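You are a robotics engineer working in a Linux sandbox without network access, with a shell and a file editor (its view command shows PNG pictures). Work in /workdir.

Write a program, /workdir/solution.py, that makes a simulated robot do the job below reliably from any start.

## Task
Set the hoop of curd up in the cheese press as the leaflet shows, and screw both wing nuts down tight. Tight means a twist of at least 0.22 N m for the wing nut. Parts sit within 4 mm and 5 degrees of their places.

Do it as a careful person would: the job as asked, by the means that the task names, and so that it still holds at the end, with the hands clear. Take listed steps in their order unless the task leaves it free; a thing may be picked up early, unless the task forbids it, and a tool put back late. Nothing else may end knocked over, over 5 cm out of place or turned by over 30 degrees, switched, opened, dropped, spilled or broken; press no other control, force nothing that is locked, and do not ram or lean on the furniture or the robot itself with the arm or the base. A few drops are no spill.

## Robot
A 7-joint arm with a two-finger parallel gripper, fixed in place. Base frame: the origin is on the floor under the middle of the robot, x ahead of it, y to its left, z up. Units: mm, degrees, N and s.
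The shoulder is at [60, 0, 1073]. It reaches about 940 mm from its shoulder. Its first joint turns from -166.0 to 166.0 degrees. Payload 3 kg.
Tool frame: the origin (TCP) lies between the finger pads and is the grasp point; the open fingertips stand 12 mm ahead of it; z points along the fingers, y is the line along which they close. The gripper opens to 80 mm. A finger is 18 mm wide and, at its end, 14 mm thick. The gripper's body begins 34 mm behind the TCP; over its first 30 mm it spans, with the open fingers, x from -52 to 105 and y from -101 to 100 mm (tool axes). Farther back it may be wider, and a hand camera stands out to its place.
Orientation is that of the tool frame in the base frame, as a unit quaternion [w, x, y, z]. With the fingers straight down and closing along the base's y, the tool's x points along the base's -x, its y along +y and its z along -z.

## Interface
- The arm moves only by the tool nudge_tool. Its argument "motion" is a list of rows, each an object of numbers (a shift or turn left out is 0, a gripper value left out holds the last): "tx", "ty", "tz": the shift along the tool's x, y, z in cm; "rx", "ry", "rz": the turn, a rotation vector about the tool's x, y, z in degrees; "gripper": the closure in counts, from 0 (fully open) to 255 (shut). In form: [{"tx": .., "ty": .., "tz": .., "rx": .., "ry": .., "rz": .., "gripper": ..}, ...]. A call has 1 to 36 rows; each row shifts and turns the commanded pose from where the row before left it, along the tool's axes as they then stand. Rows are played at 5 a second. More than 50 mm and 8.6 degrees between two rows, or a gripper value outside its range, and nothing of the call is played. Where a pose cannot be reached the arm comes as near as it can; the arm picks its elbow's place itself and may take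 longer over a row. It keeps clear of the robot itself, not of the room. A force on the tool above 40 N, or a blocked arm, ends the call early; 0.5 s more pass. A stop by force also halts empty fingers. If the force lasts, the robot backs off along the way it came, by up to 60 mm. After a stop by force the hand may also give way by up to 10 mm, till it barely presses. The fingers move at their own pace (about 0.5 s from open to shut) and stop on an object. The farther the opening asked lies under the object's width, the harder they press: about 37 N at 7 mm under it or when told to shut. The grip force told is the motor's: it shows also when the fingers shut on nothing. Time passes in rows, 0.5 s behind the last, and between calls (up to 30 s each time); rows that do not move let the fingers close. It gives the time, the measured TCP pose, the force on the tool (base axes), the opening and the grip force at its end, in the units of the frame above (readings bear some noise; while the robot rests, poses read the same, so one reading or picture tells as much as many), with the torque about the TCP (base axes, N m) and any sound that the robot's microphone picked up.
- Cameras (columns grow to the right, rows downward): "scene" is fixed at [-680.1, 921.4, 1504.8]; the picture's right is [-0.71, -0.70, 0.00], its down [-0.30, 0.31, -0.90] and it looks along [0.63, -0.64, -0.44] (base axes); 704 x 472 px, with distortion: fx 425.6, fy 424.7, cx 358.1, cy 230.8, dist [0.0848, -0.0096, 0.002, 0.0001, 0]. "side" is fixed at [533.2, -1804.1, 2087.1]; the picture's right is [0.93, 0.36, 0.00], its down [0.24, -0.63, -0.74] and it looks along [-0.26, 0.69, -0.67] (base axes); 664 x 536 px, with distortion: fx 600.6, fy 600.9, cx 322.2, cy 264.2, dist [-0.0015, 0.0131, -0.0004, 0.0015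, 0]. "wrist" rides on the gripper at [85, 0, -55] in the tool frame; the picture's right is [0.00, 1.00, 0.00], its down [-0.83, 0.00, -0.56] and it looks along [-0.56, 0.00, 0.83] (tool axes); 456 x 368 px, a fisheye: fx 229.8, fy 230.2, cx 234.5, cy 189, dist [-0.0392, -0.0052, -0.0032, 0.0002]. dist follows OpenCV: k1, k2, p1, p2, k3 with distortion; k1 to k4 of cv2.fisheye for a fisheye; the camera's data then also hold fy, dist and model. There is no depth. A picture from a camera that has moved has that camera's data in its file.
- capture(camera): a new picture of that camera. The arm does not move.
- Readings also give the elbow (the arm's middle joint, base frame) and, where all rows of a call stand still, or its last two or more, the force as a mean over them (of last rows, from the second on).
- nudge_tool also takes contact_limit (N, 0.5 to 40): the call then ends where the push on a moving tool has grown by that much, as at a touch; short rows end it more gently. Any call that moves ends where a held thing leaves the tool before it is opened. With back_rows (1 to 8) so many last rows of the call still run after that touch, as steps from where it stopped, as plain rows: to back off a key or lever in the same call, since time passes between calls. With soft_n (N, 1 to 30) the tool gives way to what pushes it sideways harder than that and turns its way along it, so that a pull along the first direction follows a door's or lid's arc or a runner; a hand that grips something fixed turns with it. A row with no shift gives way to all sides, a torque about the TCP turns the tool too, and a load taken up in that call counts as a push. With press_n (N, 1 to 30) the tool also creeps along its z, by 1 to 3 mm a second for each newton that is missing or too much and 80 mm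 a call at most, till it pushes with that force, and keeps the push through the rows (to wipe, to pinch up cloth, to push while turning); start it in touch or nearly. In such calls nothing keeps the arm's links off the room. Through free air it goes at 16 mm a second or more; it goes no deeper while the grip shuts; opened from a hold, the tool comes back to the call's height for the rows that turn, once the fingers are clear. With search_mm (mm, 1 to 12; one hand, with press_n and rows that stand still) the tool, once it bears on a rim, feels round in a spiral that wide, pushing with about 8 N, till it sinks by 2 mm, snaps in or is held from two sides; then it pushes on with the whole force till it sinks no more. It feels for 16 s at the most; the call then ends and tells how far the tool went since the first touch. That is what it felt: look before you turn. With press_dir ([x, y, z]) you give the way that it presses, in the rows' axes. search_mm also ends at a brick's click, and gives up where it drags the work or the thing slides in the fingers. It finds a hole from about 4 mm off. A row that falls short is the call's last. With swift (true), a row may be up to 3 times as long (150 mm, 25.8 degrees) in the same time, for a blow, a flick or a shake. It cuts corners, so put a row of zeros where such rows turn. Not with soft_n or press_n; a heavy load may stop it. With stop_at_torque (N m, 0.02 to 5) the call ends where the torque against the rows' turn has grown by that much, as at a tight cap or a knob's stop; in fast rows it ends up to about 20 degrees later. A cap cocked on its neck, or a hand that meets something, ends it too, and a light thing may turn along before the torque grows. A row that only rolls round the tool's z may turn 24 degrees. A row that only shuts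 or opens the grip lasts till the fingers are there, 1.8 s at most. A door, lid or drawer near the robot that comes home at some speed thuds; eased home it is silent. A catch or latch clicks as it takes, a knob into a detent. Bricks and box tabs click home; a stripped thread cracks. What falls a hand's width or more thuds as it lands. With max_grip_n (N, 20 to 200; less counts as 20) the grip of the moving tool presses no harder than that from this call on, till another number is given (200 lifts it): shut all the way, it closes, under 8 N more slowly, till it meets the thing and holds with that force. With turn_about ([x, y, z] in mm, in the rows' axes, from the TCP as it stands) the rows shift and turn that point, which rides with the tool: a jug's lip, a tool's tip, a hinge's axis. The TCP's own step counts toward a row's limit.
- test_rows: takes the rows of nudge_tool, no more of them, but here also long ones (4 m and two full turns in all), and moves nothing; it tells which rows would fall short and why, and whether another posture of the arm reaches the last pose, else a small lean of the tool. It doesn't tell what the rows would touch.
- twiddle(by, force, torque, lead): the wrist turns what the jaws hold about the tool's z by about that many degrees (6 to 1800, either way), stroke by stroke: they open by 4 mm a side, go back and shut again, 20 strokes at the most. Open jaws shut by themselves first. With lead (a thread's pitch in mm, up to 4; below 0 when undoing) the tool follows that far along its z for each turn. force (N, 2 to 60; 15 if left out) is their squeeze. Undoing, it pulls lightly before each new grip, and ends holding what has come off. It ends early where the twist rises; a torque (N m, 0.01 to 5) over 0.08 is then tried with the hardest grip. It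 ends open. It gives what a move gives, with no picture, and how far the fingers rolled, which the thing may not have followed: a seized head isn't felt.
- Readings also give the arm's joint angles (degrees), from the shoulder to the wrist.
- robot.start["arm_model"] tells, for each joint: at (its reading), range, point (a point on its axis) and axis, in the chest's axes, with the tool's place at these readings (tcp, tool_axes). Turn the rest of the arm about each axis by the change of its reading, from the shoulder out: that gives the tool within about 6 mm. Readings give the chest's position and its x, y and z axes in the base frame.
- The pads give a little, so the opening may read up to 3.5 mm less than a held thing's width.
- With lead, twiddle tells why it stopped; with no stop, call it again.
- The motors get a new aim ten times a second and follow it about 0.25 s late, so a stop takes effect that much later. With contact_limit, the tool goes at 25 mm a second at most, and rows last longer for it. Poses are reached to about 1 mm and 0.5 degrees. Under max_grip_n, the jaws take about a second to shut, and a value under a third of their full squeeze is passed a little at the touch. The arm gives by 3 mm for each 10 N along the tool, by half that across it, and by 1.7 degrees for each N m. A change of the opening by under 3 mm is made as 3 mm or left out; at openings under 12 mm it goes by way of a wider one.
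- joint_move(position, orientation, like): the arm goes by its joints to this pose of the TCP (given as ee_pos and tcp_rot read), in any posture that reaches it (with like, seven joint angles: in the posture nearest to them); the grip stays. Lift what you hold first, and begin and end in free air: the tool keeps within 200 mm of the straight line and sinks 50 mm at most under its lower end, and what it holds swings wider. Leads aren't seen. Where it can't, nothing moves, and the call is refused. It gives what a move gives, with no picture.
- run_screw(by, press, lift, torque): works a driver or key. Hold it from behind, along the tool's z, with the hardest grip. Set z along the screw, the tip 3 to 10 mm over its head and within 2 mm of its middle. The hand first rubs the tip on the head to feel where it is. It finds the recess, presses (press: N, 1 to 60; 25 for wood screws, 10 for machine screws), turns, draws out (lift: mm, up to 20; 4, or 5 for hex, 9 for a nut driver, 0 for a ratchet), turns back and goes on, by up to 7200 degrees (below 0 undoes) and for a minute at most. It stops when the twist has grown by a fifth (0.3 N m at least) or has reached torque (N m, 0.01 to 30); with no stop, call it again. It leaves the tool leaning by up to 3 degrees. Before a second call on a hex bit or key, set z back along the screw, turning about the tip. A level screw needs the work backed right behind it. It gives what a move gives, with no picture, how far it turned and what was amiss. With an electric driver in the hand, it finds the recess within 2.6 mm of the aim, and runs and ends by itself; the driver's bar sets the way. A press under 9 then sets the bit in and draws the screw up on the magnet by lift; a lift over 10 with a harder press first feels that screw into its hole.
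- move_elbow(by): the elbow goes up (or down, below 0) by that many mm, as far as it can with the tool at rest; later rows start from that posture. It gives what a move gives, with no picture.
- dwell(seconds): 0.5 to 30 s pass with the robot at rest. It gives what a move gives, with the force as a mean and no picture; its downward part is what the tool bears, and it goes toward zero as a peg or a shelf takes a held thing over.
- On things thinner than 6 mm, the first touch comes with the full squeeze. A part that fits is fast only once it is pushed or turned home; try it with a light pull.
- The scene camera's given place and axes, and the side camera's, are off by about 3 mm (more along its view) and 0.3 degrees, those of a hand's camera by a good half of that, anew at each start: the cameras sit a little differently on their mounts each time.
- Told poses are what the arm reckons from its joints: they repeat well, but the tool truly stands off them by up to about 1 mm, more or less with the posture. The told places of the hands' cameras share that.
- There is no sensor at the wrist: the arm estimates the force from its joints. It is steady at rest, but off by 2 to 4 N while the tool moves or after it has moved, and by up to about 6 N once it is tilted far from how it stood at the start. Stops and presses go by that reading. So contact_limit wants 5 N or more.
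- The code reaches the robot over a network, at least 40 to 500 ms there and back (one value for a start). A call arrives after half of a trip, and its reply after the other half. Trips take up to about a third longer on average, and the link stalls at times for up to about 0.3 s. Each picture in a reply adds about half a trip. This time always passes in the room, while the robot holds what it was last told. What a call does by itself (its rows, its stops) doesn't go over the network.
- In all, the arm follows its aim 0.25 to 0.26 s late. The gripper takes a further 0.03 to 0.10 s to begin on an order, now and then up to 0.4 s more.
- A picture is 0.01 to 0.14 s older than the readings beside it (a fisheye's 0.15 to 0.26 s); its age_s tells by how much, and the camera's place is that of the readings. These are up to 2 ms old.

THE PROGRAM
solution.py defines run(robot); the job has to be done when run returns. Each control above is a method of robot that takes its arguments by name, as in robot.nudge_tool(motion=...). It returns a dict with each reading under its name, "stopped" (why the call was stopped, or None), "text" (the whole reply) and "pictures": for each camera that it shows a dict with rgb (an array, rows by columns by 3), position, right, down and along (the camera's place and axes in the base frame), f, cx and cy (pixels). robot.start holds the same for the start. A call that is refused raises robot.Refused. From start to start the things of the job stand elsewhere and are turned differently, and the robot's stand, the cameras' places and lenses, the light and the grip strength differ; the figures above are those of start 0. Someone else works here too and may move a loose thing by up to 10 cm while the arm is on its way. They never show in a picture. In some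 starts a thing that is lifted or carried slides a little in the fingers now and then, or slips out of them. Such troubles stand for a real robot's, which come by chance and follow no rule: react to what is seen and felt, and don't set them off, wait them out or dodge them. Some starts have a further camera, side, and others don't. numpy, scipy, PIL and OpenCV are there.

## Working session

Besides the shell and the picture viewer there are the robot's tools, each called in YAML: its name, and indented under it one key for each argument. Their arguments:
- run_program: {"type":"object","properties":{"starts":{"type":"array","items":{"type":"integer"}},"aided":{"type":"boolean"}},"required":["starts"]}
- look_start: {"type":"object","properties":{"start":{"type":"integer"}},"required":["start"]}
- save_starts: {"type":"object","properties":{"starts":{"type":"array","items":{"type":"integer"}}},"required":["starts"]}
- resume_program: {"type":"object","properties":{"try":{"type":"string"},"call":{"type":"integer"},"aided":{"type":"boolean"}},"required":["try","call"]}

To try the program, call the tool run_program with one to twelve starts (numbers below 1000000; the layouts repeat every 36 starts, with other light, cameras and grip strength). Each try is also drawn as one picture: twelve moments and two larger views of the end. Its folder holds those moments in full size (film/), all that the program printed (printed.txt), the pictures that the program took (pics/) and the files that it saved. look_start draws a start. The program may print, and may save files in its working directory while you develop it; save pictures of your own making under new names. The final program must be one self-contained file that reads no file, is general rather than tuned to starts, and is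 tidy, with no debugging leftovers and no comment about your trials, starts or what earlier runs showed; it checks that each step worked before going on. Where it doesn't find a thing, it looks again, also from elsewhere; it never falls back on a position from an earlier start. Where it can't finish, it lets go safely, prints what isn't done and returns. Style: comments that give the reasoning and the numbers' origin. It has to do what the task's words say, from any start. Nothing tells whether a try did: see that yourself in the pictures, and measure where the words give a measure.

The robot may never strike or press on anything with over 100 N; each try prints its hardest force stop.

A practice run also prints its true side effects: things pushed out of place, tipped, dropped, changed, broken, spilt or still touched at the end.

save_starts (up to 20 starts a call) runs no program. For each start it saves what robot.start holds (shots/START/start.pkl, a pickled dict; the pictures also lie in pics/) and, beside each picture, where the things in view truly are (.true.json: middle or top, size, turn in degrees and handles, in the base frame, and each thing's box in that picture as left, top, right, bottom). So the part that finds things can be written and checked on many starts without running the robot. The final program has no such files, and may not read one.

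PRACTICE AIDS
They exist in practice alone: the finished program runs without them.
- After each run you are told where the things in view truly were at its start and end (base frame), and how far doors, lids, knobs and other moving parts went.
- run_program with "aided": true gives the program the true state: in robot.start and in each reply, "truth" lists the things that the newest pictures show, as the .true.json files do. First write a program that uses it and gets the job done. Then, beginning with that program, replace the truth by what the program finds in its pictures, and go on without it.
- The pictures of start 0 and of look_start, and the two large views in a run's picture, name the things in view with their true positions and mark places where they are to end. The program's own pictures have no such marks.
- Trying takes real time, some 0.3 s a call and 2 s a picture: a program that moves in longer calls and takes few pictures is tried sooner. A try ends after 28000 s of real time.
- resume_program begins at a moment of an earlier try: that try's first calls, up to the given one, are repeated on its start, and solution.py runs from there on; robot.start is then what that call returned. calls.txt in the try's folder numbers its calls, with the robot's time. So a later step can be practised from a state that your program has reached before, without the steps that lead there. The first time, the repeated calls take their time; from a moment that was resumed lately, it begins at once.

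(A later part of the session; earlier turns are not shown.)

```bash
cd /workdir; cat src/30_arm.py src/40_room.py src/60_grips.py
```

```text
# ---------------------------------------------------------------- the arm

OPEN = 80.0


class Trouble(Exception):
    """A step didn't go as meant; the caller looks again and decides."""


class Chain:
    """The arm's kinematics, to foresee its reach and where its links will be.

    The links' lengths are those of arm_model, written for the arm stretched straight up."""

    UPPER, FORE, HAND = np.array([82.5, 0, 316]), np.array([-82.5, 0, 384]), np.array([-88, 0, 207])

    def __init__(self, start):
        model = start["arm_model"]
        self.shoulder = np.add(start["chest position"], model["point"][0])
        self.range = np.array(model["range"]) + [4, -4]
        # The elbow is straight at 27 degrees, and an arm that has passed that point doesn't come back.
        self.range[3, 0] = 36

    def forward(self, q):
        """The tool's pose, and a point on each joint's axis and that axis."""
        R, p, points, axes = np.eye(3), self.shoulder, np.empty((7, 3)), np.empty((7, 3))
        for i, link in enumerate((None, None, self.UPPER, self.FORE, None, self.HAND, None)):
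            points[i], axes[i] = p, R[:, 2 - i % 2]
            R = R @ spin(2 - i % 2, q[i])
            p = p if link is None else p + R @ link
        return Pose(p, R), points, axes

    def allowed(self, q, spare=0):
        return np.all((q > self.range[:, 0] + spare) & (q < self.range[:, 1] - spare), axis=-1)

    def postures(self, tool):
        """Elbow-up joint angles for a pose, in closed form for every 6 degrees of the last joint."""
        q7 = np.arange(self.range[6, 0] + 3, self.range[6, 1], 6.0)
        V = tool.R @ spin(2, -q7)
        e = np.einsum("nij,ni->nj", V, self.shoulder - tool.p + V @ self.HAND)    # wrist to shoulder
        a, b = norm(self.UPPER), norm(self.FORE)
        with np.errstate(invalid="ignore"):
            q4 = angle(self.UPPER, self.FORE) + np.degrees(np.arccos(((e ** 2).sum(1) - a * a - b * b) / (2 * a * b)))
            d = -self.FORE - spin(1, -q4) @ self.UPPER      # the same line in the forearm's axes
            q6 = np.degrees(np.arctan2(e[:, 0], -e[:, 2]) - np.arccos(-d[:, 2] / np.hypot(e[:, 0], e[:, 2])))
        f = np.einsum("nij,nj->ni", spin(1, q6), e)
        q5 = (np.degrees(np.arctan2(d[:, 1], d[:, 0]) - np.arctan2(f[:, 1], f[:, 0])) + 180) % 360 - 180
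        U = V @ spin(1, -q6) @ spin(2, -q5) @ spin(1, -q4)
        side = np.sign(-U[:, 2, 0])
        q123 = np.degrees([np.arctan2(side * U[:, 1, 2], side * U[:, 0, 2]), side * np.arccos(np.clip(U[:, 2, 2], -1, 1)),
                           np.arctan2(side * U[:, 2, 1], -side * U[:, 2, 0])])
        q = np.c_[q123.T, q4, q5, q6, q7]
        return q[self.allowed(q) & (np.abs(q[:, 2]) < 85) & (np.abs(q[:, 4]) < 130)]

    def follow(self, q, goal):
        """Joints for a pose near that of q, by least joint motion as the arm itself does; None if out of range."""
        for _ in range(8):
            tool, points, axes = self.forward(q)
            gap = tool.gap_to(goal)
            if np.abs(gap).max() < 0.3:
                return q if self.allowed(q) else None
            jacobian = np.vstack([np.radians(np.cross(axes, tool.p - points).T), axes.T])
            step = jacobian.T @ np.linalg.solve(jacobian @ jacobian.T + 1e-4 * np.eye(6), gap)
            q = q + step * min(1, 20 / np.abs(step).max())
        return None

    def stretch(self, tool):
        """How near the wrist can be to the shoulder for this pose."""
        line = self.shoulder - (tool.p - self.HAND[2] * tool.axis)
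        along = line @ tool.axis
        return np.hypot(along, norm(line - along * tool.axis) + self.HAND[0])

    def reaches(self, tool):
        return self.stretch(tool) < 717     # the span of the arm with the elbow at its limit

    def balls(self, q):
        """Balls that cover the forearm and the wrist, which bulges 130 mm to one side."""
        _, points, axes = self.forward(q)
        wrist, fore, side, roll = points[4], axes[4], axes[5], axes[6]
        head = points[6] - self.HAND[2] * roll
        centres = [wrist, wrist + 40 * side, wrist + 80 * side, wrist + 85 * side - 55 * fore,
                   wrist + 80 * side - 110 * fore, wrist + 55 * side - 165 * fore, wrist - 220 * fore,
                   wrist - 290 * fore, (wrist + head) / 2, head - 30 * roll, head + 15 * roll, head + 55 * roll]
        return np.array(centres), np.array([56, 60, 55, 45, 42, 48, 62, 62, 54, 52, 50, 48])


def between(a, b, way=0, mm=45.0, degrees=8.0, ease=False):
    """Poses from a to b. The turn is split into one about the vertical and a tilt, so that what
    hangs level stays level; way adds a whole turn to go round the other side."""
    yaw = twist(b.R @ a.R.T)
    tilt = rotvec(spin(2, -yaw) @ b.R @ a.R.T)
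    yaw -= 360 * np.sign(yaw) * way
    count = max(1, int(np.ceil(max(norm(b.p - a.p) / mm, np.hypot(yaw, norm(tilt)) / degrees))))
    steps = np.ones(count)
    if ease and count > 1:
        steps = np.r_[0.5, steps[1:], 0.5]
    return [Pose(a.p + s * (b.p - a.p), spin(2, s * yaw) @ from_rotvec(s * tilt) @ a.R)
            for s in np.cumsum(steps) / steps.sum()]


class Arm:
    """Turns poses into rows and keeps the newest readings."""

    def __init__(self, robot):
        self.robot, self.chain = robot, Chain(robot.start)
        self.read(robot.start)
        self.aim = self.tool    # rows count from the commanded pose, which the arm misses by up to 1 mm

    def read(self, reply):
        w, x, y, z = reply["tcp_rot"]
        self.tool = Pose(reply["ee_pos"], Rotation.from_quat([x, y, z, w]).as_matrix())
        self.q, self.gap = np.array(reply["joint angles"]), reply["finger_gap"]
        self.force, self.torque = np.array(reply["wrist_force"]), np.array(reply["ft_torque"])
        self.stopped, self.reply = reply["stopped"], reply

    def play(self, poses, **options):
        """Go through the poses; a number among them is an opening for the jaws. True if nothing stopped the arm."""
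        for first in range(0, len(poses), 36):
            rows = []
            for pose in poses[first:first + 36]:
                if not isinstance(pose, Pose):
                    rows.append({"gripper": int(round(255 * (1 - np.clip(pose, 0, OPEN) / OPEN)))})
                    continue
                step = self.aim.inv() @ pose
                rows.append(dict(zip(("tx", "ty", "tz", "rx", "ry", "rz"), np.r_[step.p / 10, rotvec(step.R)].tolist())))
                self.aim = pose
            self.read(self.robot.nudge_tool(motion=rows, **options))
            miss = self.tool.gap_to(self.aim)
            if self.stopped or "press_n" in options or norm(miss[:3]) > 12 or norm(miss[3:]) > 6:
                self.aim = self.tool
                return not self.stopped and "press_n" in options
        return True

    def line(self, goal, mm=20.0, degrees=8.0, **options):
        return self.play(between(self.aim, goal, mm=mm, degrees=degrees, ease=True), **options)

    def travel(self, steps):
        """Carry out a plan of Room.plan."""
        for step in steps:
            if isinstance(step, list):
                done = self.play(step)
            else:
                goal = self.chain.forward(step)[0]
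                x, y, z, w = Rotation.from_matrix(goal.R).as_quat().tolist()
                try:
                    self.read(self.robot.joint_move(position=goal.p.tolist(), orientation=[w, x, y, z], like=step.tolist()))
                except self.robot.Refused as refusal:
                    raise Trouble(f"no change of posture: {refusal}") from None
                done = not self.stopped
                self.aim = goal if done else self.tool
            if not done:
                raise Trouble(f"stopped on the way: {self.stopped or 'out of reach'}")

    def settle(self, goal, mm=0.35, degrees=0.35):
        """The joints stick within about a millimetre of their aim: shift the aim till the reading fits."""
        for _ in range(5):
            miss = self.tool.gap_to(goal)
            if norm(miss[:2]) < mm and abs(miss[2]) < 2 * mm and norm(miss[3:]) < degrees:
                break
            self.line(self.aim.moved(0.8 * miss))

    def jaws(self, gap):
        self.play([gap])

    def roll(self, degrees, step, sink=0.0):
        """Poses that roll the tool about its own z from its aim, and sink it along that."""
        count = int(np.ceil(abs(degrees) / step))
        return [self.aim @ Pose(Z * sink * i / count, spin(2, degrees * i / count)) for i in range(1, count + 1)]

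    def rest(self, seconds=0.5):
        self.read(self.robot.dwell(seconds=seconds))


# ---------------------------------------------------------------- keeping clear

CAMERA = Pose((85, 0, -55), turn(Y, -34.2))


# (frame, low, high, margin) of the boxes that cover the hand, in the tool's axes. It is the same to both sides.
HAND = [(Pose(), (-23, -102, -70), (23, 102, -34), 3.0),        # body, slim toward the fingers
        (Pose(), (-33, -104, -150), (33, 104, -70), 4.0),
        (Pose(), (-52, -18, -88), (-20, 18, -45), 3.0),         # the box on its back
        (Pose(), (20, -8, -110), (90, 8, -68), 3.0),            # camera stalk
        (CAMERA, (-15, -16, -30), (15, 16, 1), 4.0)]
FINGER_STEPS = [(0, 14.5, -5, 12), (4, 21, -15, -5), (9, 26.5, -35, -15)]    # y from the pad's face, and z
AMPLE = 16.0    # more room than this isn't told apart


class Body:
    """The hand at one opening, with what it holds."""

    def __init__(self, gap, held=None):
        self.frames, self.centres, self.halves, self.margins, self.corners = self.boxes(round(gap))
        self.load = None if held is None else held.pose @ held.kind.skin[::3]
        self.low, self.high = self.corners.min((0, 1)) - AMPLE, self.corners.max((0, 1)) + AMPLE

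    @staticmethod
    @functools.cache
    def boxes(gap):
        boxes = HAND + [(Pose(), (-9.5, gap / 2 + inner, top), (9.5, gap / 2 + outer, bottom), 0.5)
                        for inner, outer, top, bottom in FINGER_STEPS]
        frames = np.float32([frame.R.T for frame, *_ in boxes])
        centres = np.float32([frame.R.T @ frame.p + np.add(low, high) / 2 for frame, low, high, _ in boxes])
        halves = np.float32([np.subtract(high, low) / 2 for _, low, high, _ in boxes])
        corners = np.array([frame @ list(itertools.product(*zip(low, high))) for frame, low, high, _ in boxes])
        return frames, centres[..., None], halves[..., None], np.array([b[3] for b in boxes]), \
            np.hstack([corners, corners * [1, -1, 1]])


def rise(chain, pose, z):
    """Corners that lead up to height z, drawing in toward the shoulder if the arm is stretched."""
    up = top = pose + Z * max(0, z - pose.p[2])
    while chain.stretch(top) > max(704, chain.stretch(pose)):
        top = top + 5 * unit(level(chain.shoulder - top.p))
    return [top] if top is up else [pose.toward(up, 0.5), top]


class Room:
    """What the arm has to keep clear of, as a cloud of points over a table and a board."""

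    def __init__(self, chain, board, things):
        self.chain, self.to_board, self.top = chain, board.pose.inv(), board.pose.p[2]
        rim = BOARD.skin[(BOARD.skin[:, 2] == 0) & (BOARD.normals[:, 2] == 0)]
        cloud = np.vstack([board.pose @ np.vstack([rim, PEG_SET.skin, LEAFLET.skin])] + [t.pose @ t.kind.skin for t in things])
        self.tree, self.cloud = cKDTree(cloud), np.ascontiguousarray(cloud.T, np.float32)

    def floor(self, points):
        """Height of the board or the table under the points."""
        q = self.to_board @ points
        return self.top - BOARD_THICK * ((np.abs(q[..., 0]) > 330) | (np.abs(q[..., 1]) > 150))

    def hand_room(self, tool, body):
        """Least distance from the hand and its load to anything, less each piece's margin."""
        corners = tool @ body.corners
        room = min(AMPLE, ((corners[..., 2] - self.floor(corners)).min(1) - body.margins).min())
        x, y, z = np.float32(tool.R.T) @ self.cloud - np.float32(tool.R.T @ tool.p)[:, None]
        near = np.flatnonzero((z < body.high[2]) & (np.abs(y) < body.high[1]) & (x > body.low[0]) & (x < body.high[0]))
        if len(near) and room > 0:
            out = np.abs(body.frames @ np.array([x[near], np.abs(y[near]), z[near]]) - body.centres) - body.halves
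            distance = np.sqrt((np.maximum(out, 0) ** 2).sum(1)) + np.minimum(out.max(1), 0)
            room = min(room, (distance.min(1) - body.margins).min())
        if body.load is not None and room > -3:
            load = tool @ body.load
            room = min(room, (load[:, 2] - self.floor(load)).min(),
                       self.tree.query(load, distance_upper_bound=AMPLE + 3)[0].min() - 3)
        return room

    def arm_room(self, q):
        """As hand_room, for the links. Their place is foreseen to about 8 mm."""
        centres, radii = self.chain.balls(q)
        return (np.minimum(self.tree.query(centres, distance_upper_bound=120)[0], centres[:, 2] - self.top) - radii).min() - 8

    def trace(self, q, poses, spare=0):
        """The joints at the end of the poses, or None if one is out of reach or a link would touch."""
        for pose in poses:
            last, q = q, self.chain.follow(q, pose)
            if q is None or not self.chain.allowed(q, spare) or np.abs(q - last).max() > 45 or self.arm_room(q) < 0:
                return None
        return q

    def routes(self, a, b):
        """Lists of corner poses from a to b, the shortest first: over the top, or round the press's front."""
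        def in_front(pose):
            return pose + self.to_board.R[1] * min(0, -130 - (self.to_board @ pose.p)[1])

        ways = [[b]]
        for z in self.top + np.array([90, 130, 180, 240, 270, 310, 360, 420]):
            up, down = rise(self.chain, a, z), rise(self.chain, b, z)[::-1] + [b]
            out, back = in_front(up[-1]), in_front(down[0])
            via = self.to_board.inv() @ (0, -200, z - self.top)
            ways += [up + middle + down for middle in ([], [out], [back], [out, back], [Pose(via, a.R), Pose(via, b.R)])]
        lengths = [sum(norm(v.p - u.p) + 10 for u, v in zip([a] + way, way)) for way in ways]
        return [ways[i] for i in np.argsort(lengths)]

    def route(self, q, a, b, body, spare=10.0):
        """Poses that lead from a to b with room to spare, and the joints there; or None."""
        at_a, at_b = (min(spare, self.hand_room(end, body) - 0.5) for end in (a, b))
        if at_b < 0:
            return None

        def free(pose):
            need = min(spare, at_a + 0.1 * max(0, norm(pose.p - a.p) - 60), at_b + 0.1 * max(0, norm(pose.p - b.p) - 60))
            if norm((pose.p - a.p)[:2]) > 1:    # what is in touch at the start may only rise
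                need = max(need, 0)
            return self.chain.reaches(pose) and self.hand_room(pose, body) >= need

        failed = 0
        for corners in self.routes(a, b):
            legs = [(u, v) for u, v in zip([a] + corners, corners) if norm(u.gap_to(v)) > 0.01]
            for way in (0, 1):
                ways = [way * (norm(u.gap_to(v)[3:]) > 20) for u, v in legs]
                if way and not any(ways):
                    continue
                poses = [p for (u, v), w in zip(legs, ways) for p in between(u, v, w, ease=True)]
                roll = q[6] + sum(rotvec(u.R.T @ v.R)[2] for u, v in zip([a] + poses, poses)) \
                    + heading(b.p - self.chain.shoulder) - heading(a.p - self.chain.shoulder)
                if not self.chain.range[6, 0] - 40 < roll < self.chain.range[6, 1] + 40:
                    continue
                fine = [p for u, v in zip([a] + poses, poses) for p in (u.toward(v, 0.33), u.toward(v, 0.67), v)]
                if all(map(free, fine[::7])) and all(map(free, fine)):
                    end = self.trace(q, poses)
                    if end is not None:
                        return poses, end
                    failed += 1
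                    if failed > 14:
                        return None
        return None

    def strain(self, q):
        """A cost for the elbow's lean and for joints near their ends."""
        ends = np.minimum(q - self.chain.range[:, 0], self.chain.range[:, 1] - q)
        return 4 * abs(self.chain.forward(q)[2][3, 2]) + 0.01 * abs(q[2]) + 0.2 * max(0, 20 - ends.min())

    def postures(self, tool):
        """(cost, joint angles) for the postures in which the links keep clear at this pose, the best first."""
        rooms = [(self.arm_room(q), q) for q in self.chain.postures(tool)]
        return sorted(((self.strain(q) + 0.3 * max(0, 15 - room), q) for room, q in rooms if room > 0), key=lambda c: c[0])

    def hub(self, pose, body):
        """An upright pose in free air before the press, with fingers and load 60 mm over the rods, turned like pose."""
        x = np.clip((self.to_board @ pose.p)[0], -120, 120)
        hang = 12 if body.load is None else max(12, body.load[:, 2].max())
        return Pose(self.to_board.inv() @ (x, -150, ROD_TOP + 60 + hang), swing(pose.axis, -Z) @ pose.R)

    def plan(self, q, start, legs, body, repose=True):
        """How to get to legs[0] such that the straight moves through the other legs work too.

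        Returns a list of steps (lists of poses, or joint angles to swing to) and the joints at the last
        leg; or None. The arm's own choice of elbow is tried first, then a change of posture at the hub."""
        def onward(q, legs):
            return self.trace(q, [p for u, v in zip(legs, legs[1:]) for p in between(u, v, mm=20)], 4)

        direct = self.route(q, start, legs[0], body)
        end = direct and onward(direct[1], legs)
        plan = None if end is None else ([direct[0]], end)
        if not repose or plan and self.strain(end) < (3 if body.load is None else 6):
            return plan
        out = self.route(q, start, self.hub(start, body), body)
        for _, q_deep in self.postures(legs[:2][-1])[:3] if out else ():
            q_first, end = onward(q_deep, legs[:2][::-1]), onward(q_deep, legs[1:])
            if q_first is not None and end is not None and not (plan and self.strain(plan[1]) < self.strain(end) + 1.5):
                back = self.route(q_first, legs[0], self.hub(legs[0], body), body)
                inward = back and back[0][-2::-1] + [legs[0]]
                q_first = back and self.trace(back[1], inward, 4)
                if q_first is not None and onward(q_first, legs) is not None:
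                    return [out[0], back[1], inward], end
        return plan

    def clear(self, legs, body):
        """The hand's least room on the straight moves through the legs; below 0 if it touches or is out of reach."""
        room = AMPLE
        for pose in [legs[0]] + [p for u, v in zip(legs, legs[1:]) for p in between(u, v, mm=12)]:
            room = min(room, self.hand_room(pose, body)) if self.chain.reaches(pose) else -1.0
            if room < 0:
                break
        return room


# ---------------------------------------------------------------- grips and seats

DOWN = np.diag([-1.0, 1, -1])       # the tool pointing straight down
PAD = 4.0                           # the middle of the pads lies this far ahead of the TCP
HUB_GRIP = Pose(Z * 14.5, DOWN)     # on a nut: wings along the tool's x, fingertips 2.5 mm over its underside


SHIFT_ONLY = 100.0                  # the cost of grips that serve only to move a part to a better place


class Grip:
    """The tool's pose in a part's axes, and the part's pose in the tool's once the pads have squared it.

    Grips that differ only by a turn about the part's axis share a family."""

    def __init__(self, tool, held, width, cost, family):
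        self.tool, self.held, self.width, self.cost, self.family = tool, held, width, cost, family
        self.release = width + 10


@functools.cache
def grips(kind):
    found = []
    ends = [Pose()] + [Pose(Z * kind.height, spin(0, 180))] * (kind in (SPRING, COLLAR, BAR))    # alike either way up

    def add(pads, width, pitches, turns=range(0, 360, 15), backs=(0,), rolls=(0,), cost=0.0, frame=np.eye(3), squared=False):
        """The pads' middle at a point; the tool pitched about the closing line, drawn back and rolled."""
        def tool(pitch, back, roll):
            R = frame @ spin(0, roll) @ DOWN @ spin(1, pitch)
            return Pose(np.array(pads) - (PAD + back) * R[:, 2], R)

        for pitch, back, roll in itertools.product(pitches, backs, rolls):
            price, family = cost + 0.08 * abs(pitch) + 0.5 * back + 0.3 * abs(roll - rolls[0]), len(found)
            at, held = tool(pitch, back, roll), tool(pitch, back, 0 if squared else roll)
            found.extend(Grip(end @ Pose(R=spin(2, a)) @ at, (Pose(R=spin(2, a)) @ held).inv(), width, price, family)
                         for a in turns for end in ends)

    slight, any_pitch = (0, -10, 10, -20, 20, 30), range(-90, 91, 10)
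    if kind is PAN:         # its wall leans out by 12 degrees, and the pan hangs level only if the pads do too
        add((0, 55.4, 15), 4, slight, rolls=(-12,))
        add((0, -55.4, 15), 4, slight, rolls=(12,))
    elif kind in (CUP, HOOP):
        wall, height = (47.0, 26) if kind is CUP else (43.0, 80)
        for side in (-1, 1):
            add((0, side * wall, height), 3, slight)
    elif kind is FOLLOWER:
        add((0, 0, 29), 24, range(-50, 61, 10))
    elif kind is BLOCK:
        add((0, 0, 25), 43.4, range(-180, 180, 10), backs=(0, 5))
    elif kind is BAR:       # off its middle, so that the hand passes the rod and the fingers miss the hoop
        for x, cost in ((-38, 0), (-30, 2), (-48, 2)):
            add((x, 0, 11.5), 29.6, (0, -10, 10), turns=(0, 180), cost=cost)
    elif kind is SPRING:
        add((0, 0, 20), 17.6, any_pitch, backs=(0, 4, 6, 8))
        add((0, 0, 21), 17.6, slight, rolls=(0, -10, 10, -20, 20), cost=1, squared=True)
        add((0, 0, 15), 30, range(-40, 41, 10), turns=(0, 180), backs=(5, 7), cost=SHIFT_ONLY, frame=spin(0, 90))
    elif kind is COLLAR:
        add((0, 0, 3), 23.6, any_pitch, backs=(0, 3, 6, 8))
    else:                   # only an upright hand on the hub can turn the nut
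        add((0, 0, 10.5), 19.6, (0,), turns=(0, 180))
        add((0, 0, 10.5), 19.6, range(-50, 51, 10), turns=(0, 180), backs=(0, 3), cost=SHIFT_ONLY)
        add((0, 0, 17), 46, range(-50, 51, 10), turns=(90, 270), backs=(0, 3, 6, 7.5), cost=SHIFT_ONLY + 5)  # by the wings' tips
        for side, over in itertools.product((-1, 1), (1.8, 2.6, 3.4)):      # it lies rolled, one tip 4 mm off the ground
            add((side * over, 0, 18), 46, side * np.array([45, 55, 65]), turns=(75, 105, 255, 285), cost=SHIFT_ONLY + 10 + over)
    return found


def best_first(candidates, appraise):
    """Yields the results of appraise, the cheapest first, and appraises no more candidates than that needs.

    Candidates are (cost, item); appraise(item) gives None, or a further cost and a result."""
    waiting = []
    for cost, item in sorted(candidates, key=lambda c: c[0]) + [(np.inf, None)]:
        while waiting and waiting[0][0] <= cost:
            yield waiting.pop(0)[1]
        appraisal = item and appraise(item)
        if appraisal:
            waiting = sorted(waiting + [(cost + appraisal[0], appraisal[1])], key=lambda w: w[0])


class Seat:
    """Where a part goes: the pose of its underside, and how far over that it starts to engage."""

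    def __init__(self, kind, pose, depth=0.0, in_press=True):
        self.kind, self.pose, self.depth, self.in_press = kind, pose, depth, in_press

    def turned(self, degrees):
        middle = self.pose @ self.kind.middle
        return Pose(middle, spin(2, degrees)) @ Pose(-middle) @ self.pose

    def hover(self, tool):
        return tool + Z * (self.depth + (9 if self.in_press else 25))

    @staticmethod
    def away(tool):
        return tool + tool.axis * -45

    def tools(self, room, grip, held, now):
        """Yields the poses in which the hand can set the part down, the best first."""
        def appraise(tool):
            clear = room.clear([tool, self.away(tool)], Body(grip.release))
            clear = min(clear, room.clear([tool, self.hover(tool)], Body(grip.width))) if clear >= 0 else clear
            postures = clear >= 0 and room.postures(tool)
            return postures and (0.6 * max(0, 6 - clear) + postures[0][0]
                                 + 0.05 * max(0, room.chain.stretch(self.hover(tool)) - 660), tool)

        tools = [self.turned(a) @ held.inv() for a in range(0, 360, 180 if self.kind is BAR and self.in_press else 15)]
        return best_first([(0.02 * norm(now.gap_to(t)[3:]), t) for t in tools if t.axis[2] < 0.1], appraise)


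# The leaflet's order. Heights are over the board, by touch: of the part's underside in its seat, and of
# the rim, knob or rod end that it first meets. Last comes the part that it has to be centred on.
STEPS = [(PAN, 0, DECK, 35, None), (CUP, 0, 29, 42, None), (HOOP, 0, 34, 57, CUP), (FOLLOWER, 0, 94, 124, HOOP),
         (BLOCK, 0, 118, 134, FOLLOWER), (BAR, 0, 154, ROD_TOP, None)] \
    + [(kind, x, z, ROD_TOP, None) for kind, z in ((SPRING, 172), (COLLAR, 202), (NUT, 216.5)) for x in (ROD_X, -ROD_X)]
```

```bash
cd /workdir; cat src/70_scene.py src/55_fit.py; cat dev/log.py dev/lg.sh
```

```text
# ---------------------------------------------------------------- what is where

# Places to look from, in the board's axes: x, y, height and turn of the tool. The first three cover the
# top; their turns and the jaws' openings differ, which lets the camera's error on its seat be told apart.
LOOKOUTS = [(-190, -85, 270, 30, 50), (20, -85, 270, 0, 80), (265, -85, 270, -30, 25),
            (300, -30, 200, -70, 80), (-260, -30, 240, 60, 80), (130, -140, 270, 25, 80), (-90, -140, 270, -25, 80),
            (230, 40, 290, 50, 80), (-190, 40, 290, -50, 80)]
PARTS = [HOOP, CUP, PAN, BAR, FOLLOWER, BLOCK, SPRING, COLLAR, NUT]     # large ones first: they hide the others


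class Scene:
    """Looks, and keeps track of the press, of what sits in it and of the loose parts."""

    def __init__(self, robot, arm):
        self.robot, self.arm, self.mount = robot, arm, Pose()
        self.board = self.finder = self.base = None
        self.stack, self.loose = [], []

    @property
    def press(self):
        return [self.base] + self.stack

    def room(self, without=None):
        return Room(self.arm.chain, self.board, [t for t in self.press + self.loose if t is not without])

    def look(self):
        self.arm.rest()     # the picture is up to a quarter of a second old
        return View(self.robot.capture(camera="wrist")["pictures"]["wrist"], self.arm.tool, self.arm.gap, self.mount)

    def look_from(self, lookouts):
        views = []
        for x, y, z, yaw, gap in lookouts:
            pose = self.board.pose @ Pose((x, y, z), spin(2, 90 + yaw) @ DOWN)
            plan = self.room().plan(self.arm.q, self.arm.aim, [pose], Body(self.arm.gap))
            if plan:
                self.arm.travel(plan[0])
                self.arm.jaws(gap)
                views.append(self.look())
        return views

    def overview(self):
        near_right = (self.board.pose.inv() @ self.arm.tool.p)[0] > 20
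        return self.look_from(LOOKOUTS[2::-1] if near_right else LOOKOUTS[:3])

    def begin(self):
        """Find the board and the press, correct the camera's seat, and find the parts."""
        arm = self.arm
        views = [View(p, arm.tool if name == "wrist" else None, arm.gap) for name, p in self.robot.start["pictures"].items()]
        pose = guess_board(views)
        for degrees in (70, -140, -70):
            if pose is None:
                arm.play(arm.roll(degrees, 15))
                views.append(self.look())
                pose = guess_board(views)
        if pose is None:
            raise Trouble("the parts board isn't in sight")
        # Until the press is seen, the hand keeps higher than its rods and clear of the board's middle.
        self.board, self.base = Thing(BOARD, pose), Thing(BASE, pose)
        views = self.overview()
        self.board.pose = guess_board(views) or pose
        board = Mover([self.board], 1)
        board.move(slide(views, board, grid(steps(16, 2), steps(16, 2), [0], [0], [0], steps(2, 1)), [])[0])
        mount = Mover([Thing(FINGER, Pose())], (1.5, 1.5, 2, 0.2, 0.2, 0.2), centre=np.zeros(3))
        level_spread = (5, 5, 0.15, 0.02, 0.02, 1)
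        fit(views, [Mover([self.board], level_spread)], [], (6, 4, 2), mount)
        self.mount, self.finder = mount.things[0].pose, Finder(self.board, views)
        for more in [[]] + [[lookout] for lookout in LOOKOUTS[3:]]:
            views += self.look_from(more)
            found = self.finder.search(BASE, 1, views, [])
            if found and found[0][0] > 0.35:
                break
        else:
            raise Trouble("the press isn't in sight")
        self.base = found[0][1]
        self.take_stock(views)
        fit(views, [Mover([self.board], level_spread), Mover([self.base], level_spread)], self.loose, (2, 1.5), mount)
        self.mount = mount.things[0].pose

    def take_stock(self, views, kinds=PARTS):
        """Search the pictures for the parts that are unaccounted for."""
        for kind in kinds:
            missing = sum(step[0] is kind for step in STEPS) - sum(t.kind is kind for t in self.stack + self.loose)
            if missing > 0:
                self.loose += [thing for _, thing in self.finder.search(kind, missing, views, self.press + self.loose)]

    def survey(self):
        """Look over the whole top anew, as after a slip."""
        views = self.overview()
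        self.sight_press(views[len(views) // 2:][:1])
        self.loose = [t for t in self.loose if t.pose.p[2] > self.base.pose.p[2] + DECK - 2 and t.tilt < 45]   # askew in the press
        self.take_stock(views)
        return views

    def wanted(self, kind):
        """The loose parts of a kind; if none is known, look for them from one place after another."""
        views = []
        for lookout in [None] + LOOKOUTS[3:]:
            if not any(t.kind is kind for t in self.loose):
                views += self.look_from([lookout]) if lookout else self.survey()
                self.take_stock(views, [kind])
        return [t for t in self.loose if t.kind is kind]

    def relocate(self, thing, view):
        """Check a loose part in a close picture, and its neighbours: any of them may have been moved.

        Returns the part at its present place, or None if it is gone."""
        others = [t for t in self.press + self.loose if t is not thing]
        self.loose.remove(thing)
        same = Thing(thing.kind, thing.pose)
        self.finder.refine([view], same, others, (5, 3, 1.5))
        found = [(self.finder.judge([view], same, others), same)]
        if found[0][0] < SURE + 0.1 or thing.kind is BLOCK:
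            found += [(score - 0.03 * (thing.kind is not BLOCK), t)
                      for score, t in self.finder.search(thing.kind, 1, [view], others, thing.middle)]
        score, thing = found[-1] if thing.kind is BLOCK and found[-1][0] > SURE else max(found, key=lambda f: f[0])
        if score < 0.33:
            return None
        thing.pose = nearest(thing, same.pose)
        for old in [t for t in self.loose if norm(t.middle - thing.middle) < 220 and view.shows(t.middle[None], self.press)[0]]:
            others = [t for t in self.press + self.loose + [thing] if t is not old]
            new = Thing(old.kind, old.pose)
            self.finder.refine([view], new, others)
            if self.finder.judge([view], new, others) < LIKELY:
                for score, new in self.finder.search(old.kind, 1, [view], others, old.middle):
                    old.pose = new.pose if score > SURE else old.pose
        self.loose.append(thing)
        return thing

    def move_press(self, pose):
        step = pose @ self.base.pose.inv()
        self.base.pose = pose
        for thing in self.stack:
            thing.pose = step @ thing.pose

    def sight_press(self, views, others=()):
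        """Fit the base and its rods to the pictures, and move along what sits in it. True if they bear it out.

        Its height and tilt are a little free too: they take up the arm's own error in this posture."""
        before = Pose(level(self.base.pose.p) + Z * self.board.pose.p[2], spin(2, heading(self.base.pose.R[:, 0])))
        others = list(others) + self.loose + self.stack
        for anew in (False, True):
            self.move_press(before)
            for _, found in self.finder.search(BASE, 1, views, others[:len(others) - len(self.stack)], before.p) if anew else ():
                self.move_press(found.pose @ Pose(R=spin(2, 180 * (found.pose.R[:, 0] @ before.R[:, 0] < 0))))
            base = Thing(BASE, self.base.pose)
            base.pose += slide(views, Mover([base], 1), grid(steps(4, 0.4), steps(4, 0.4), [0], [0], [0], [0]), others)[0][:3]
            fit(views, [Mover([base], (1.5, 1.5, 0.4, 0.05, 0.05, 0.6), centre=base.pose @ (0, 0, 100))], others, (2.5, 1.5))
            self.move_press(base.pose)
            if agreement(views, base, others)[0] > 0.3:
                return True
        self.move_press(before)
        return False

    def sight_held(self, view, held):
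        """The held part as the picture shows it, in the base's axes, and its score.

        One picture hardly tells how far off a part is, but between the pads it can only slide downward,
        and pivot about the closing line if it hangs off to one side. The bar is long enough to tell by itself."""
        tool = view.tool
        down = tool.R.T @ -Z
        axes = tool.R @ spin(1, np.degrees(np.arctan2(down[0], down[2])))
        spread, pivots = (0.2, 0.5, 0.8, 0.3, 0.3, 0.3), [0]
        if held.kind in (PAN, CUP, HOOP):
            spread = (0.2, 0.8, 0.8, 2.5, 1.0, 0.5)
        elif held.kind is BAR:
            spread, pivots = (1.5, 0.5, 1.5, 0.3, 3, 0.1), steps(14, 1)
        moves = grid([0], [0], steps(14, 0.5) + 8, [0], pivots, [0]) @ np.kron(np.eye(2), axes.T)
        best = (0.0, None)
        for searching in (False, True):
            thing = Thing(held.kind, tool @ held.pose)
            mover = Mover([thing], 1, centre=tool @ (PAD * Z))
            for _ in range(2 * searching):
                mover.move(slide([view], mover, moves, [])[0])
            fit([view], [Mover([thing], spread, axes, tool @ (PAD * Z))], [], (4, 2, 1.5))
            best = max(best, (self.finder.judge([view], thing, []) - 0.05 * searching + 1e-6, thing), key=lambda b: b[0])
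        return best[1], best[0]

    def sight_seated(self, view, thing, hiding=()):
        """Fit a part that stands in the press. Its score."""
        others = [t for t in self.press if t is not thing] + list(hiding)
        spread = (1.0, 1.0, 0.4, 0.5, 0.5, 0)
        if thing.kind is BAR:
            spread = (0.5, 0.5, 1, 0.5, 2.5, 0.3)
        elif thing.kind in (SPRING, COLLAR, NUT):   # it rides up or down with the bar, and a nut may stand at any turn
            spread = (0.3, 0.3, 1.5, 1.5, 1.5, 5)
            tries = [Thing(thing.kind, thing.pose @ Pose(R=spin(2, a))) for a in range(0, 180 if thing.kind is NUT else 1, 10)]
            slid = [slide([view], Mover([t], 1), grid([0], steps(1, 1), steps(9, 0.5), [0], [0], [0]), others) for t in tries]
            best = int(np.argmax([score for _, score in slid]))
            thing.pose = tries[best].pose + slid[best][0][:3]
        fit([view], [Mover([thing], spread, self.base.pose.R, thing.pose.p)], others, (4, 2, 1.5))
        return self.finder.judge([view], thing, others)


# ---------------------------------------------------------------- fitting shapes to pictures

class Mover:
    """Things that a fit moves as one. spread says how far they may be off: mm and degrees, in the given axes."""

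    def __init__(self, things, spread, axes=np.eye(3), centre=None):
        self.things, self.moved = things, np.zeros(6)
        self.centre = things[0].middle if centre is None else centre
        self.basis = np.kron(np.eye(2), axes) * spread

    def move(self, amount):
        d = self.basis @ amount
        step = Pose(self.centre + d[:3], from_rotvec(d[3:])) @ Pose(-self.centre)
        for thing in self.things:
            thing.pose = step @ thing.pose
        self.centre, self.moved = self.centre + d[:3], self.moved + amount


def fit(views, movers, others=(), spans=(4.0, 2.0, 1.5), mount=None):
    """Moves the movers till their edges lie on those of the pictures.

    Each edge point is drawn toward the picture's edges near it, the nearer the harder, and the reach
    of that pull shrinks from span to span. mount, a Mover in the camera's axes, frees the camera too."""
    everything = [t for m in movers for t in m.things] + list(others)
    free = movers + [mount] * (mount is not None)
    for span in spans:
        rows = []
        for view in views:
            pairs = [(k, m, t, view, [o for o in everything if o is not t]) for k, m in enumerate(movers) for t in m.things]
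            if mount is not None:
                pairs += [(None, None, finger, view.bare(), []) for finger in view.fingers(FINGER)]
            for k, mover, thing, seen_in, hiding in pairs:
                points, normals = seen_in.outline(thing, hiding, 3.0 if mover else 1.5)
                if mover is None:   # leave out what the rubber pad and the knuckle hide
                    local = view.tool.inv() @ points
                    near = ((local[:, 0] > 9) | (local[:, 2] < -6)) & (local[:, 2] > -21)
                    points, normals = points[near], normals[near]
                if len(points) < 5:
                    continue
                at, flow = view.flow(points, view.eye.p)
                pull = np.einsum("ni,nij->nj", normals, flow)
                jacobian = np.zeros((len(points), len(free), 6))
                if mount is not None:
                    jacobian[:, -1] = -pull @ np.kron(np.eye(2), view.eye.R) @ mount.basis
                if mover is not None:
                    pull[:, 3:] = np.radians(np.cross(points - mover.centre, pull[:, :3]))
                    jacobian[:, k] = pull @ mover.basis
                # Neighbours share their errors, so an outline counts as about 40 points at the most.
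                rows.append((jacobian.reshape(len(points), -1), *view.crossings(at, normals, 1.5 * span),
                             np.full(len(points), min(1.0, 40 / len(points)))))
        if not rows:
            return
        jacobian, offsets, sure, share = (np.concatenate(column) for column in zip(*rows))
        moved = np.concatenate([m.moved for m in free])
        amount = np.zeros(len(moved))
        for blur_px in np.geomspace(span * 0.7, max(span * 0.3, 0.5), 8):
            claim = sure * np.exp(-0.5 * ((offsets - (jacobian @ amount)[:, None]) / blur_px) ** 2)
            total = claim.sum(1) + 1e-9
            weight = share * total / (total + 0.25) / blur_px ** 2
            amount = np.linalg.solve(jacobian.T @ (jacobian * weight[:, None]) + np.eye(len(moved)),
                                     jacobian.T @ (weight * (claim * offsets).sum(1) / total) - moved)
        for mover, part in zip(free, amount.reshape(-1, 6)):
            mover.move(part)
        for view in views if mount is not None else ():
            view.mount = mount.things[0].pose


def slide(views, mover, steps, others):
    """Of many small moves (rows of mm and degrees in the base's axes), the one that meets most edges, and its score."""
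    votes, count = np.zeros(len(steps)), 0
    for view, thing in itertools.product(views, mover.things):
        points, normals = view.outline(thing, [o for o in mover.things + others if o is not thing])
        if len(points):
            at, flow = view.flow(points, mover.centre)
            way = np.round(np.arctan2(normals[:, 1], normals[:, 0]) * 8 / np.pi).astype(int) % 8
            u, v = np.moveaxis(at[..., None] + flow @ steps.T + 0.5, 1, 0).astype(int)
            _, height, width = view.lines.shape
            votes += view.lines[way[:, None], np.clip(v, 0, height - 1), np.clip(u, 0, width - 1)].sum(0)
            count += len(points)
    return steps[votes.argmax()], votes.max() / (count + 10)


def agreement(views, thing, others):
    """The share of the thing's edge points that have an edge of the picture within a pixel, and their number."""
    hits = [np.zeros(0)]
    for view in views:
        points, normals = view.outline(thing, others, 2.0)
        if len(points):
            offsets, sure = view.crossings(view.project(points), normals, 2.0)
            hits.append((np.sqrt(sure) * np.exp(-0.5 * (offsets / 0.8) ** 2)).max(1))
    hits = np.concatenate(hits)
    return hits.sum() / (len(hits) + 5), len(hits)


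# ---- DEV LOGGING (not part of the solution)
import pickle, time, traceback, sys
_NAMES={'press base':'BASE','drip pan':'PAN','drain cup':'CUP','cheese hoop':'HOOP','follower disc':'FOLLOWER','pusher block':'BLOCK','cross bar':'BAR','press spring':'SPRING','brass collar':'COLLAR','wing nut':'NUT'}
_L={'f':None,'n':0,'t':0,'truth':None,'looks':0,'job':None}
np.set_printoptions(precision=1,suppress=True,linewidth=200)
def _log(*a):
    if _L['f'] is None: _L['f']=open('log.txt','w')
    print(f"[{_L['n']:4d} {_L['t']:6.1f}]",*a,file=_L['f'],flush=True)
def _dump(t): return None if t is None else (t.kind.name,t.pose.p.copy(),t.pose.R.copy())
def _state(sc): return dict(board=_dump(sc.board),base=_dump(sc.base),stack=[_dump(t) for t in sc.stack],loose=[_dump(t) for t in sc.loose],mount=(sc.mount.p.copy(),sc.mount.R.copy()))
def _err(t):
    if t is None: return 'None'
    c=[x for x in _L['truth'] or [] if globals().get(_NAMES.get(x['name'],'')) is t.kind]
    s=f"{t.kind.name} tilt{t.tilt:.1f}"
    if not c: return s+f' at{t.middle}'
    ref=t.middle if t.kind is not BASE else t.pose@(0,0,110)
    x=min(c,key=lambda x:norm(np.array(x['centre'])-ref)); d=ref-np.array(x['centre'])
    s+=f"/{x['tilt']} err{d}"
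    if t.kind in(BASE,BAR,NUT) and t.tilt<45: s+=f" dyaw{(heading(t.pose.R[:,0])-x['yaw']+90)%180-90:.1f}"
    return s
class _Spy:
    def __init__(s,r): s.r=r; s.start=r.start; s.Refused=r.Refused
    def __getattr__(s,k):
        f=getattr(s.r,k)
        def g(**a):
            _L['n']+=1; rep=f(**a); _L['t']=rep.get('time_s',_L['t'])
            if k=='capture':
                _L['truth']=rep.get('truth'); _L['pic']=rep['pictures']
            elif rep.get('stopped') or 'search_mm' in a or k in('joint_move','move_elbow','twiddle'):
                _log('  ',k,{x:y for x,y in a.items() if x not in('motion','position','orientation','like','press_dir')},'STOP',str(rep.get('stopped'))[:150],'F',rep['wrist_force'],'T',rep['ft_torque'],'gap',rep['finger_gap'],'q',np.round(rep['joint angles']))
            return rep
        return g
def _wrap(cls,name,show,before=None):
    f=getattr(cls,name)
    def g(self,*a,**k):
        t0=time.process_time()
        if before: before(self,a)
        try: r=f(self,*a,**k)
        except Trouble as e: _log(name,'TROUBLE',e); raise
        dt=time.process_time()-t0
        try: s=show(self,a,r)
        except Exception: s='logerr '+traceback.format_exc()
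        if s is not None: _log(name,s,f'cpu{dt:.1f}' if dt>1.5 else '')
        return r
    setattr(cls,name,g)
def _look(sc,a,v):
    job=_L['job']; pic={k:x for k,x in v.lens.items() if k!='rgb'}
    pickle.dump(dict(lens=pic,png=cv2.imencode('.png',np.ascontiguousarray(v.lens['rgb']))[1],ee=v.tool.p,R=v.tool.R,gap=v.gap,truth=_L['truth'],state=_state(sc),held=_dump(job.held),q=sc.arm.q,caller=sys._getframe(2).f_code.co_name),open(f"L{_L['n']:04d}.pkl",'wb'))
_wrap(Scene,'look',_look)
_wrap(Scene,'begin',lambda s,a,r:f"mount {np.r_[s.mount.p,rotvec(s.mount.R)*10]} base {_err(s.base)}\n     "+'\n     '.join(_err(t) for t in s.loose))
_wrap(Scene,'survey',lambda s,a,r:'\n     '+'\n     '.join(_err(t) for t in s.loose))
_wrap(Scene,'relocate',lambda s,a,r:_err(r)+('' if r is None else f' moved {norm(r.middle-a[0].middle):.1f}'))
_wrap(Scene,'sight_press',lambda s,a,r:f'{r} {_err(s.base)}')
_wrap(Scene,'sight_held',lambda s,a,r:f'score {r[1]:.2f} {_err(r[0])} slid {a[1].pose.gap_to(a[0].tool.inv()@r[0].pose)}')
_wrap(Scene,'sight_seated',lambda s,a,r:f'score {r:.2f} {_err(a[1])} in press {s.base.pose.inv()@a[1].pose.p}')
_wrap(Job,'decide',lambda s,a,r:f"{r[0].kind.name} tilt{r[0].tilt:.0f} at{(s.scene.board.pose.inv()@r[0].middle)} lean{angle(r[1][3].axis,-Z):.0f} pitch{angle(r[1][0].tool.axis,-Z):.0f} cost{r[1][0].cost:.1f} gap{r[1][1]:.0f} press={r[2].in_press} steps{len(r[3])}")
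_wrap(Job,'pick',lambda s,a,r:f'gap {s.arm.gap} F{s.arm.force}')
_wrap(Job,'lower',lambda s,a,r:f'{r} off {a[0].gap_to(s.arm.tool)} F{s.arm.force} gap {s.arm.gap} q{np.round(s.arm.q)}')
_wrap(Job,'wind',lambda s,a,r:f'{a} -> {r} T{s.arm.torque.tolist()} F{s.arm.force} gap {s.arm.gap} q7 {s.arm.q[6]}')
_wrap(Job,'start_thread',lambda s,a,r:f'T{s.arm.torque.tolist()} F{s.arm.force} q7 {s.arm.q[6]} held {s.held.pose.p}')
_wrap(Job,'grip_nut',lambda s,a,r:f'F{s.arm.force} gap {s.arm.gap} q{np.round(s.arm.q)}')
_wrap(Job,'sits_right',lambda s,a,r:None if r else 'False')
_wrap(Job,'tighten',lambda s,a,r:f'{r}')
_wrap(Job,'put_in',lambda s,a,r:f'==== done {a[0][0].name}',lambda s,a:pickle.dump(dict(_state(s.scene),aim=(s.arm.aim.p,s.arm.aim.R)),open(f"S{_L['n']:04d}.pkl",'wb')))
_wrap(Arm,'rest',lambda s,a,r:f'T{s.torque.tolist()}' if sys._getframe(2).f_code.co_name=='tighten' else None)
_init=Job.__init__
def _i(s,r): _L['job']=s; _init(s,r)
Job.__init__=_i
_run=run
def run(robot):
    try: _run(_Spy(robot))
    except Exception: _log(traceback.format_exc()); print(traceback.format_exc()[-120:])
    _log('END cpu',time.process_time())
#!/bin/bash
# lg.sh run from-pattern [n] : compact log
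cut -c1-330 /workdir/runs/$1/log.txt | sed -e "s/stopped in row \([0-9]*\): the force.*/row \1/" -e 's/; the commanded pose is now the measured one//' -e 's/press base //' -e 's/nudge_tool //' -e 's/   */ /g' | cut -c1-170 | sed -n "/$2/,\$p" | head -${3:-60}
```

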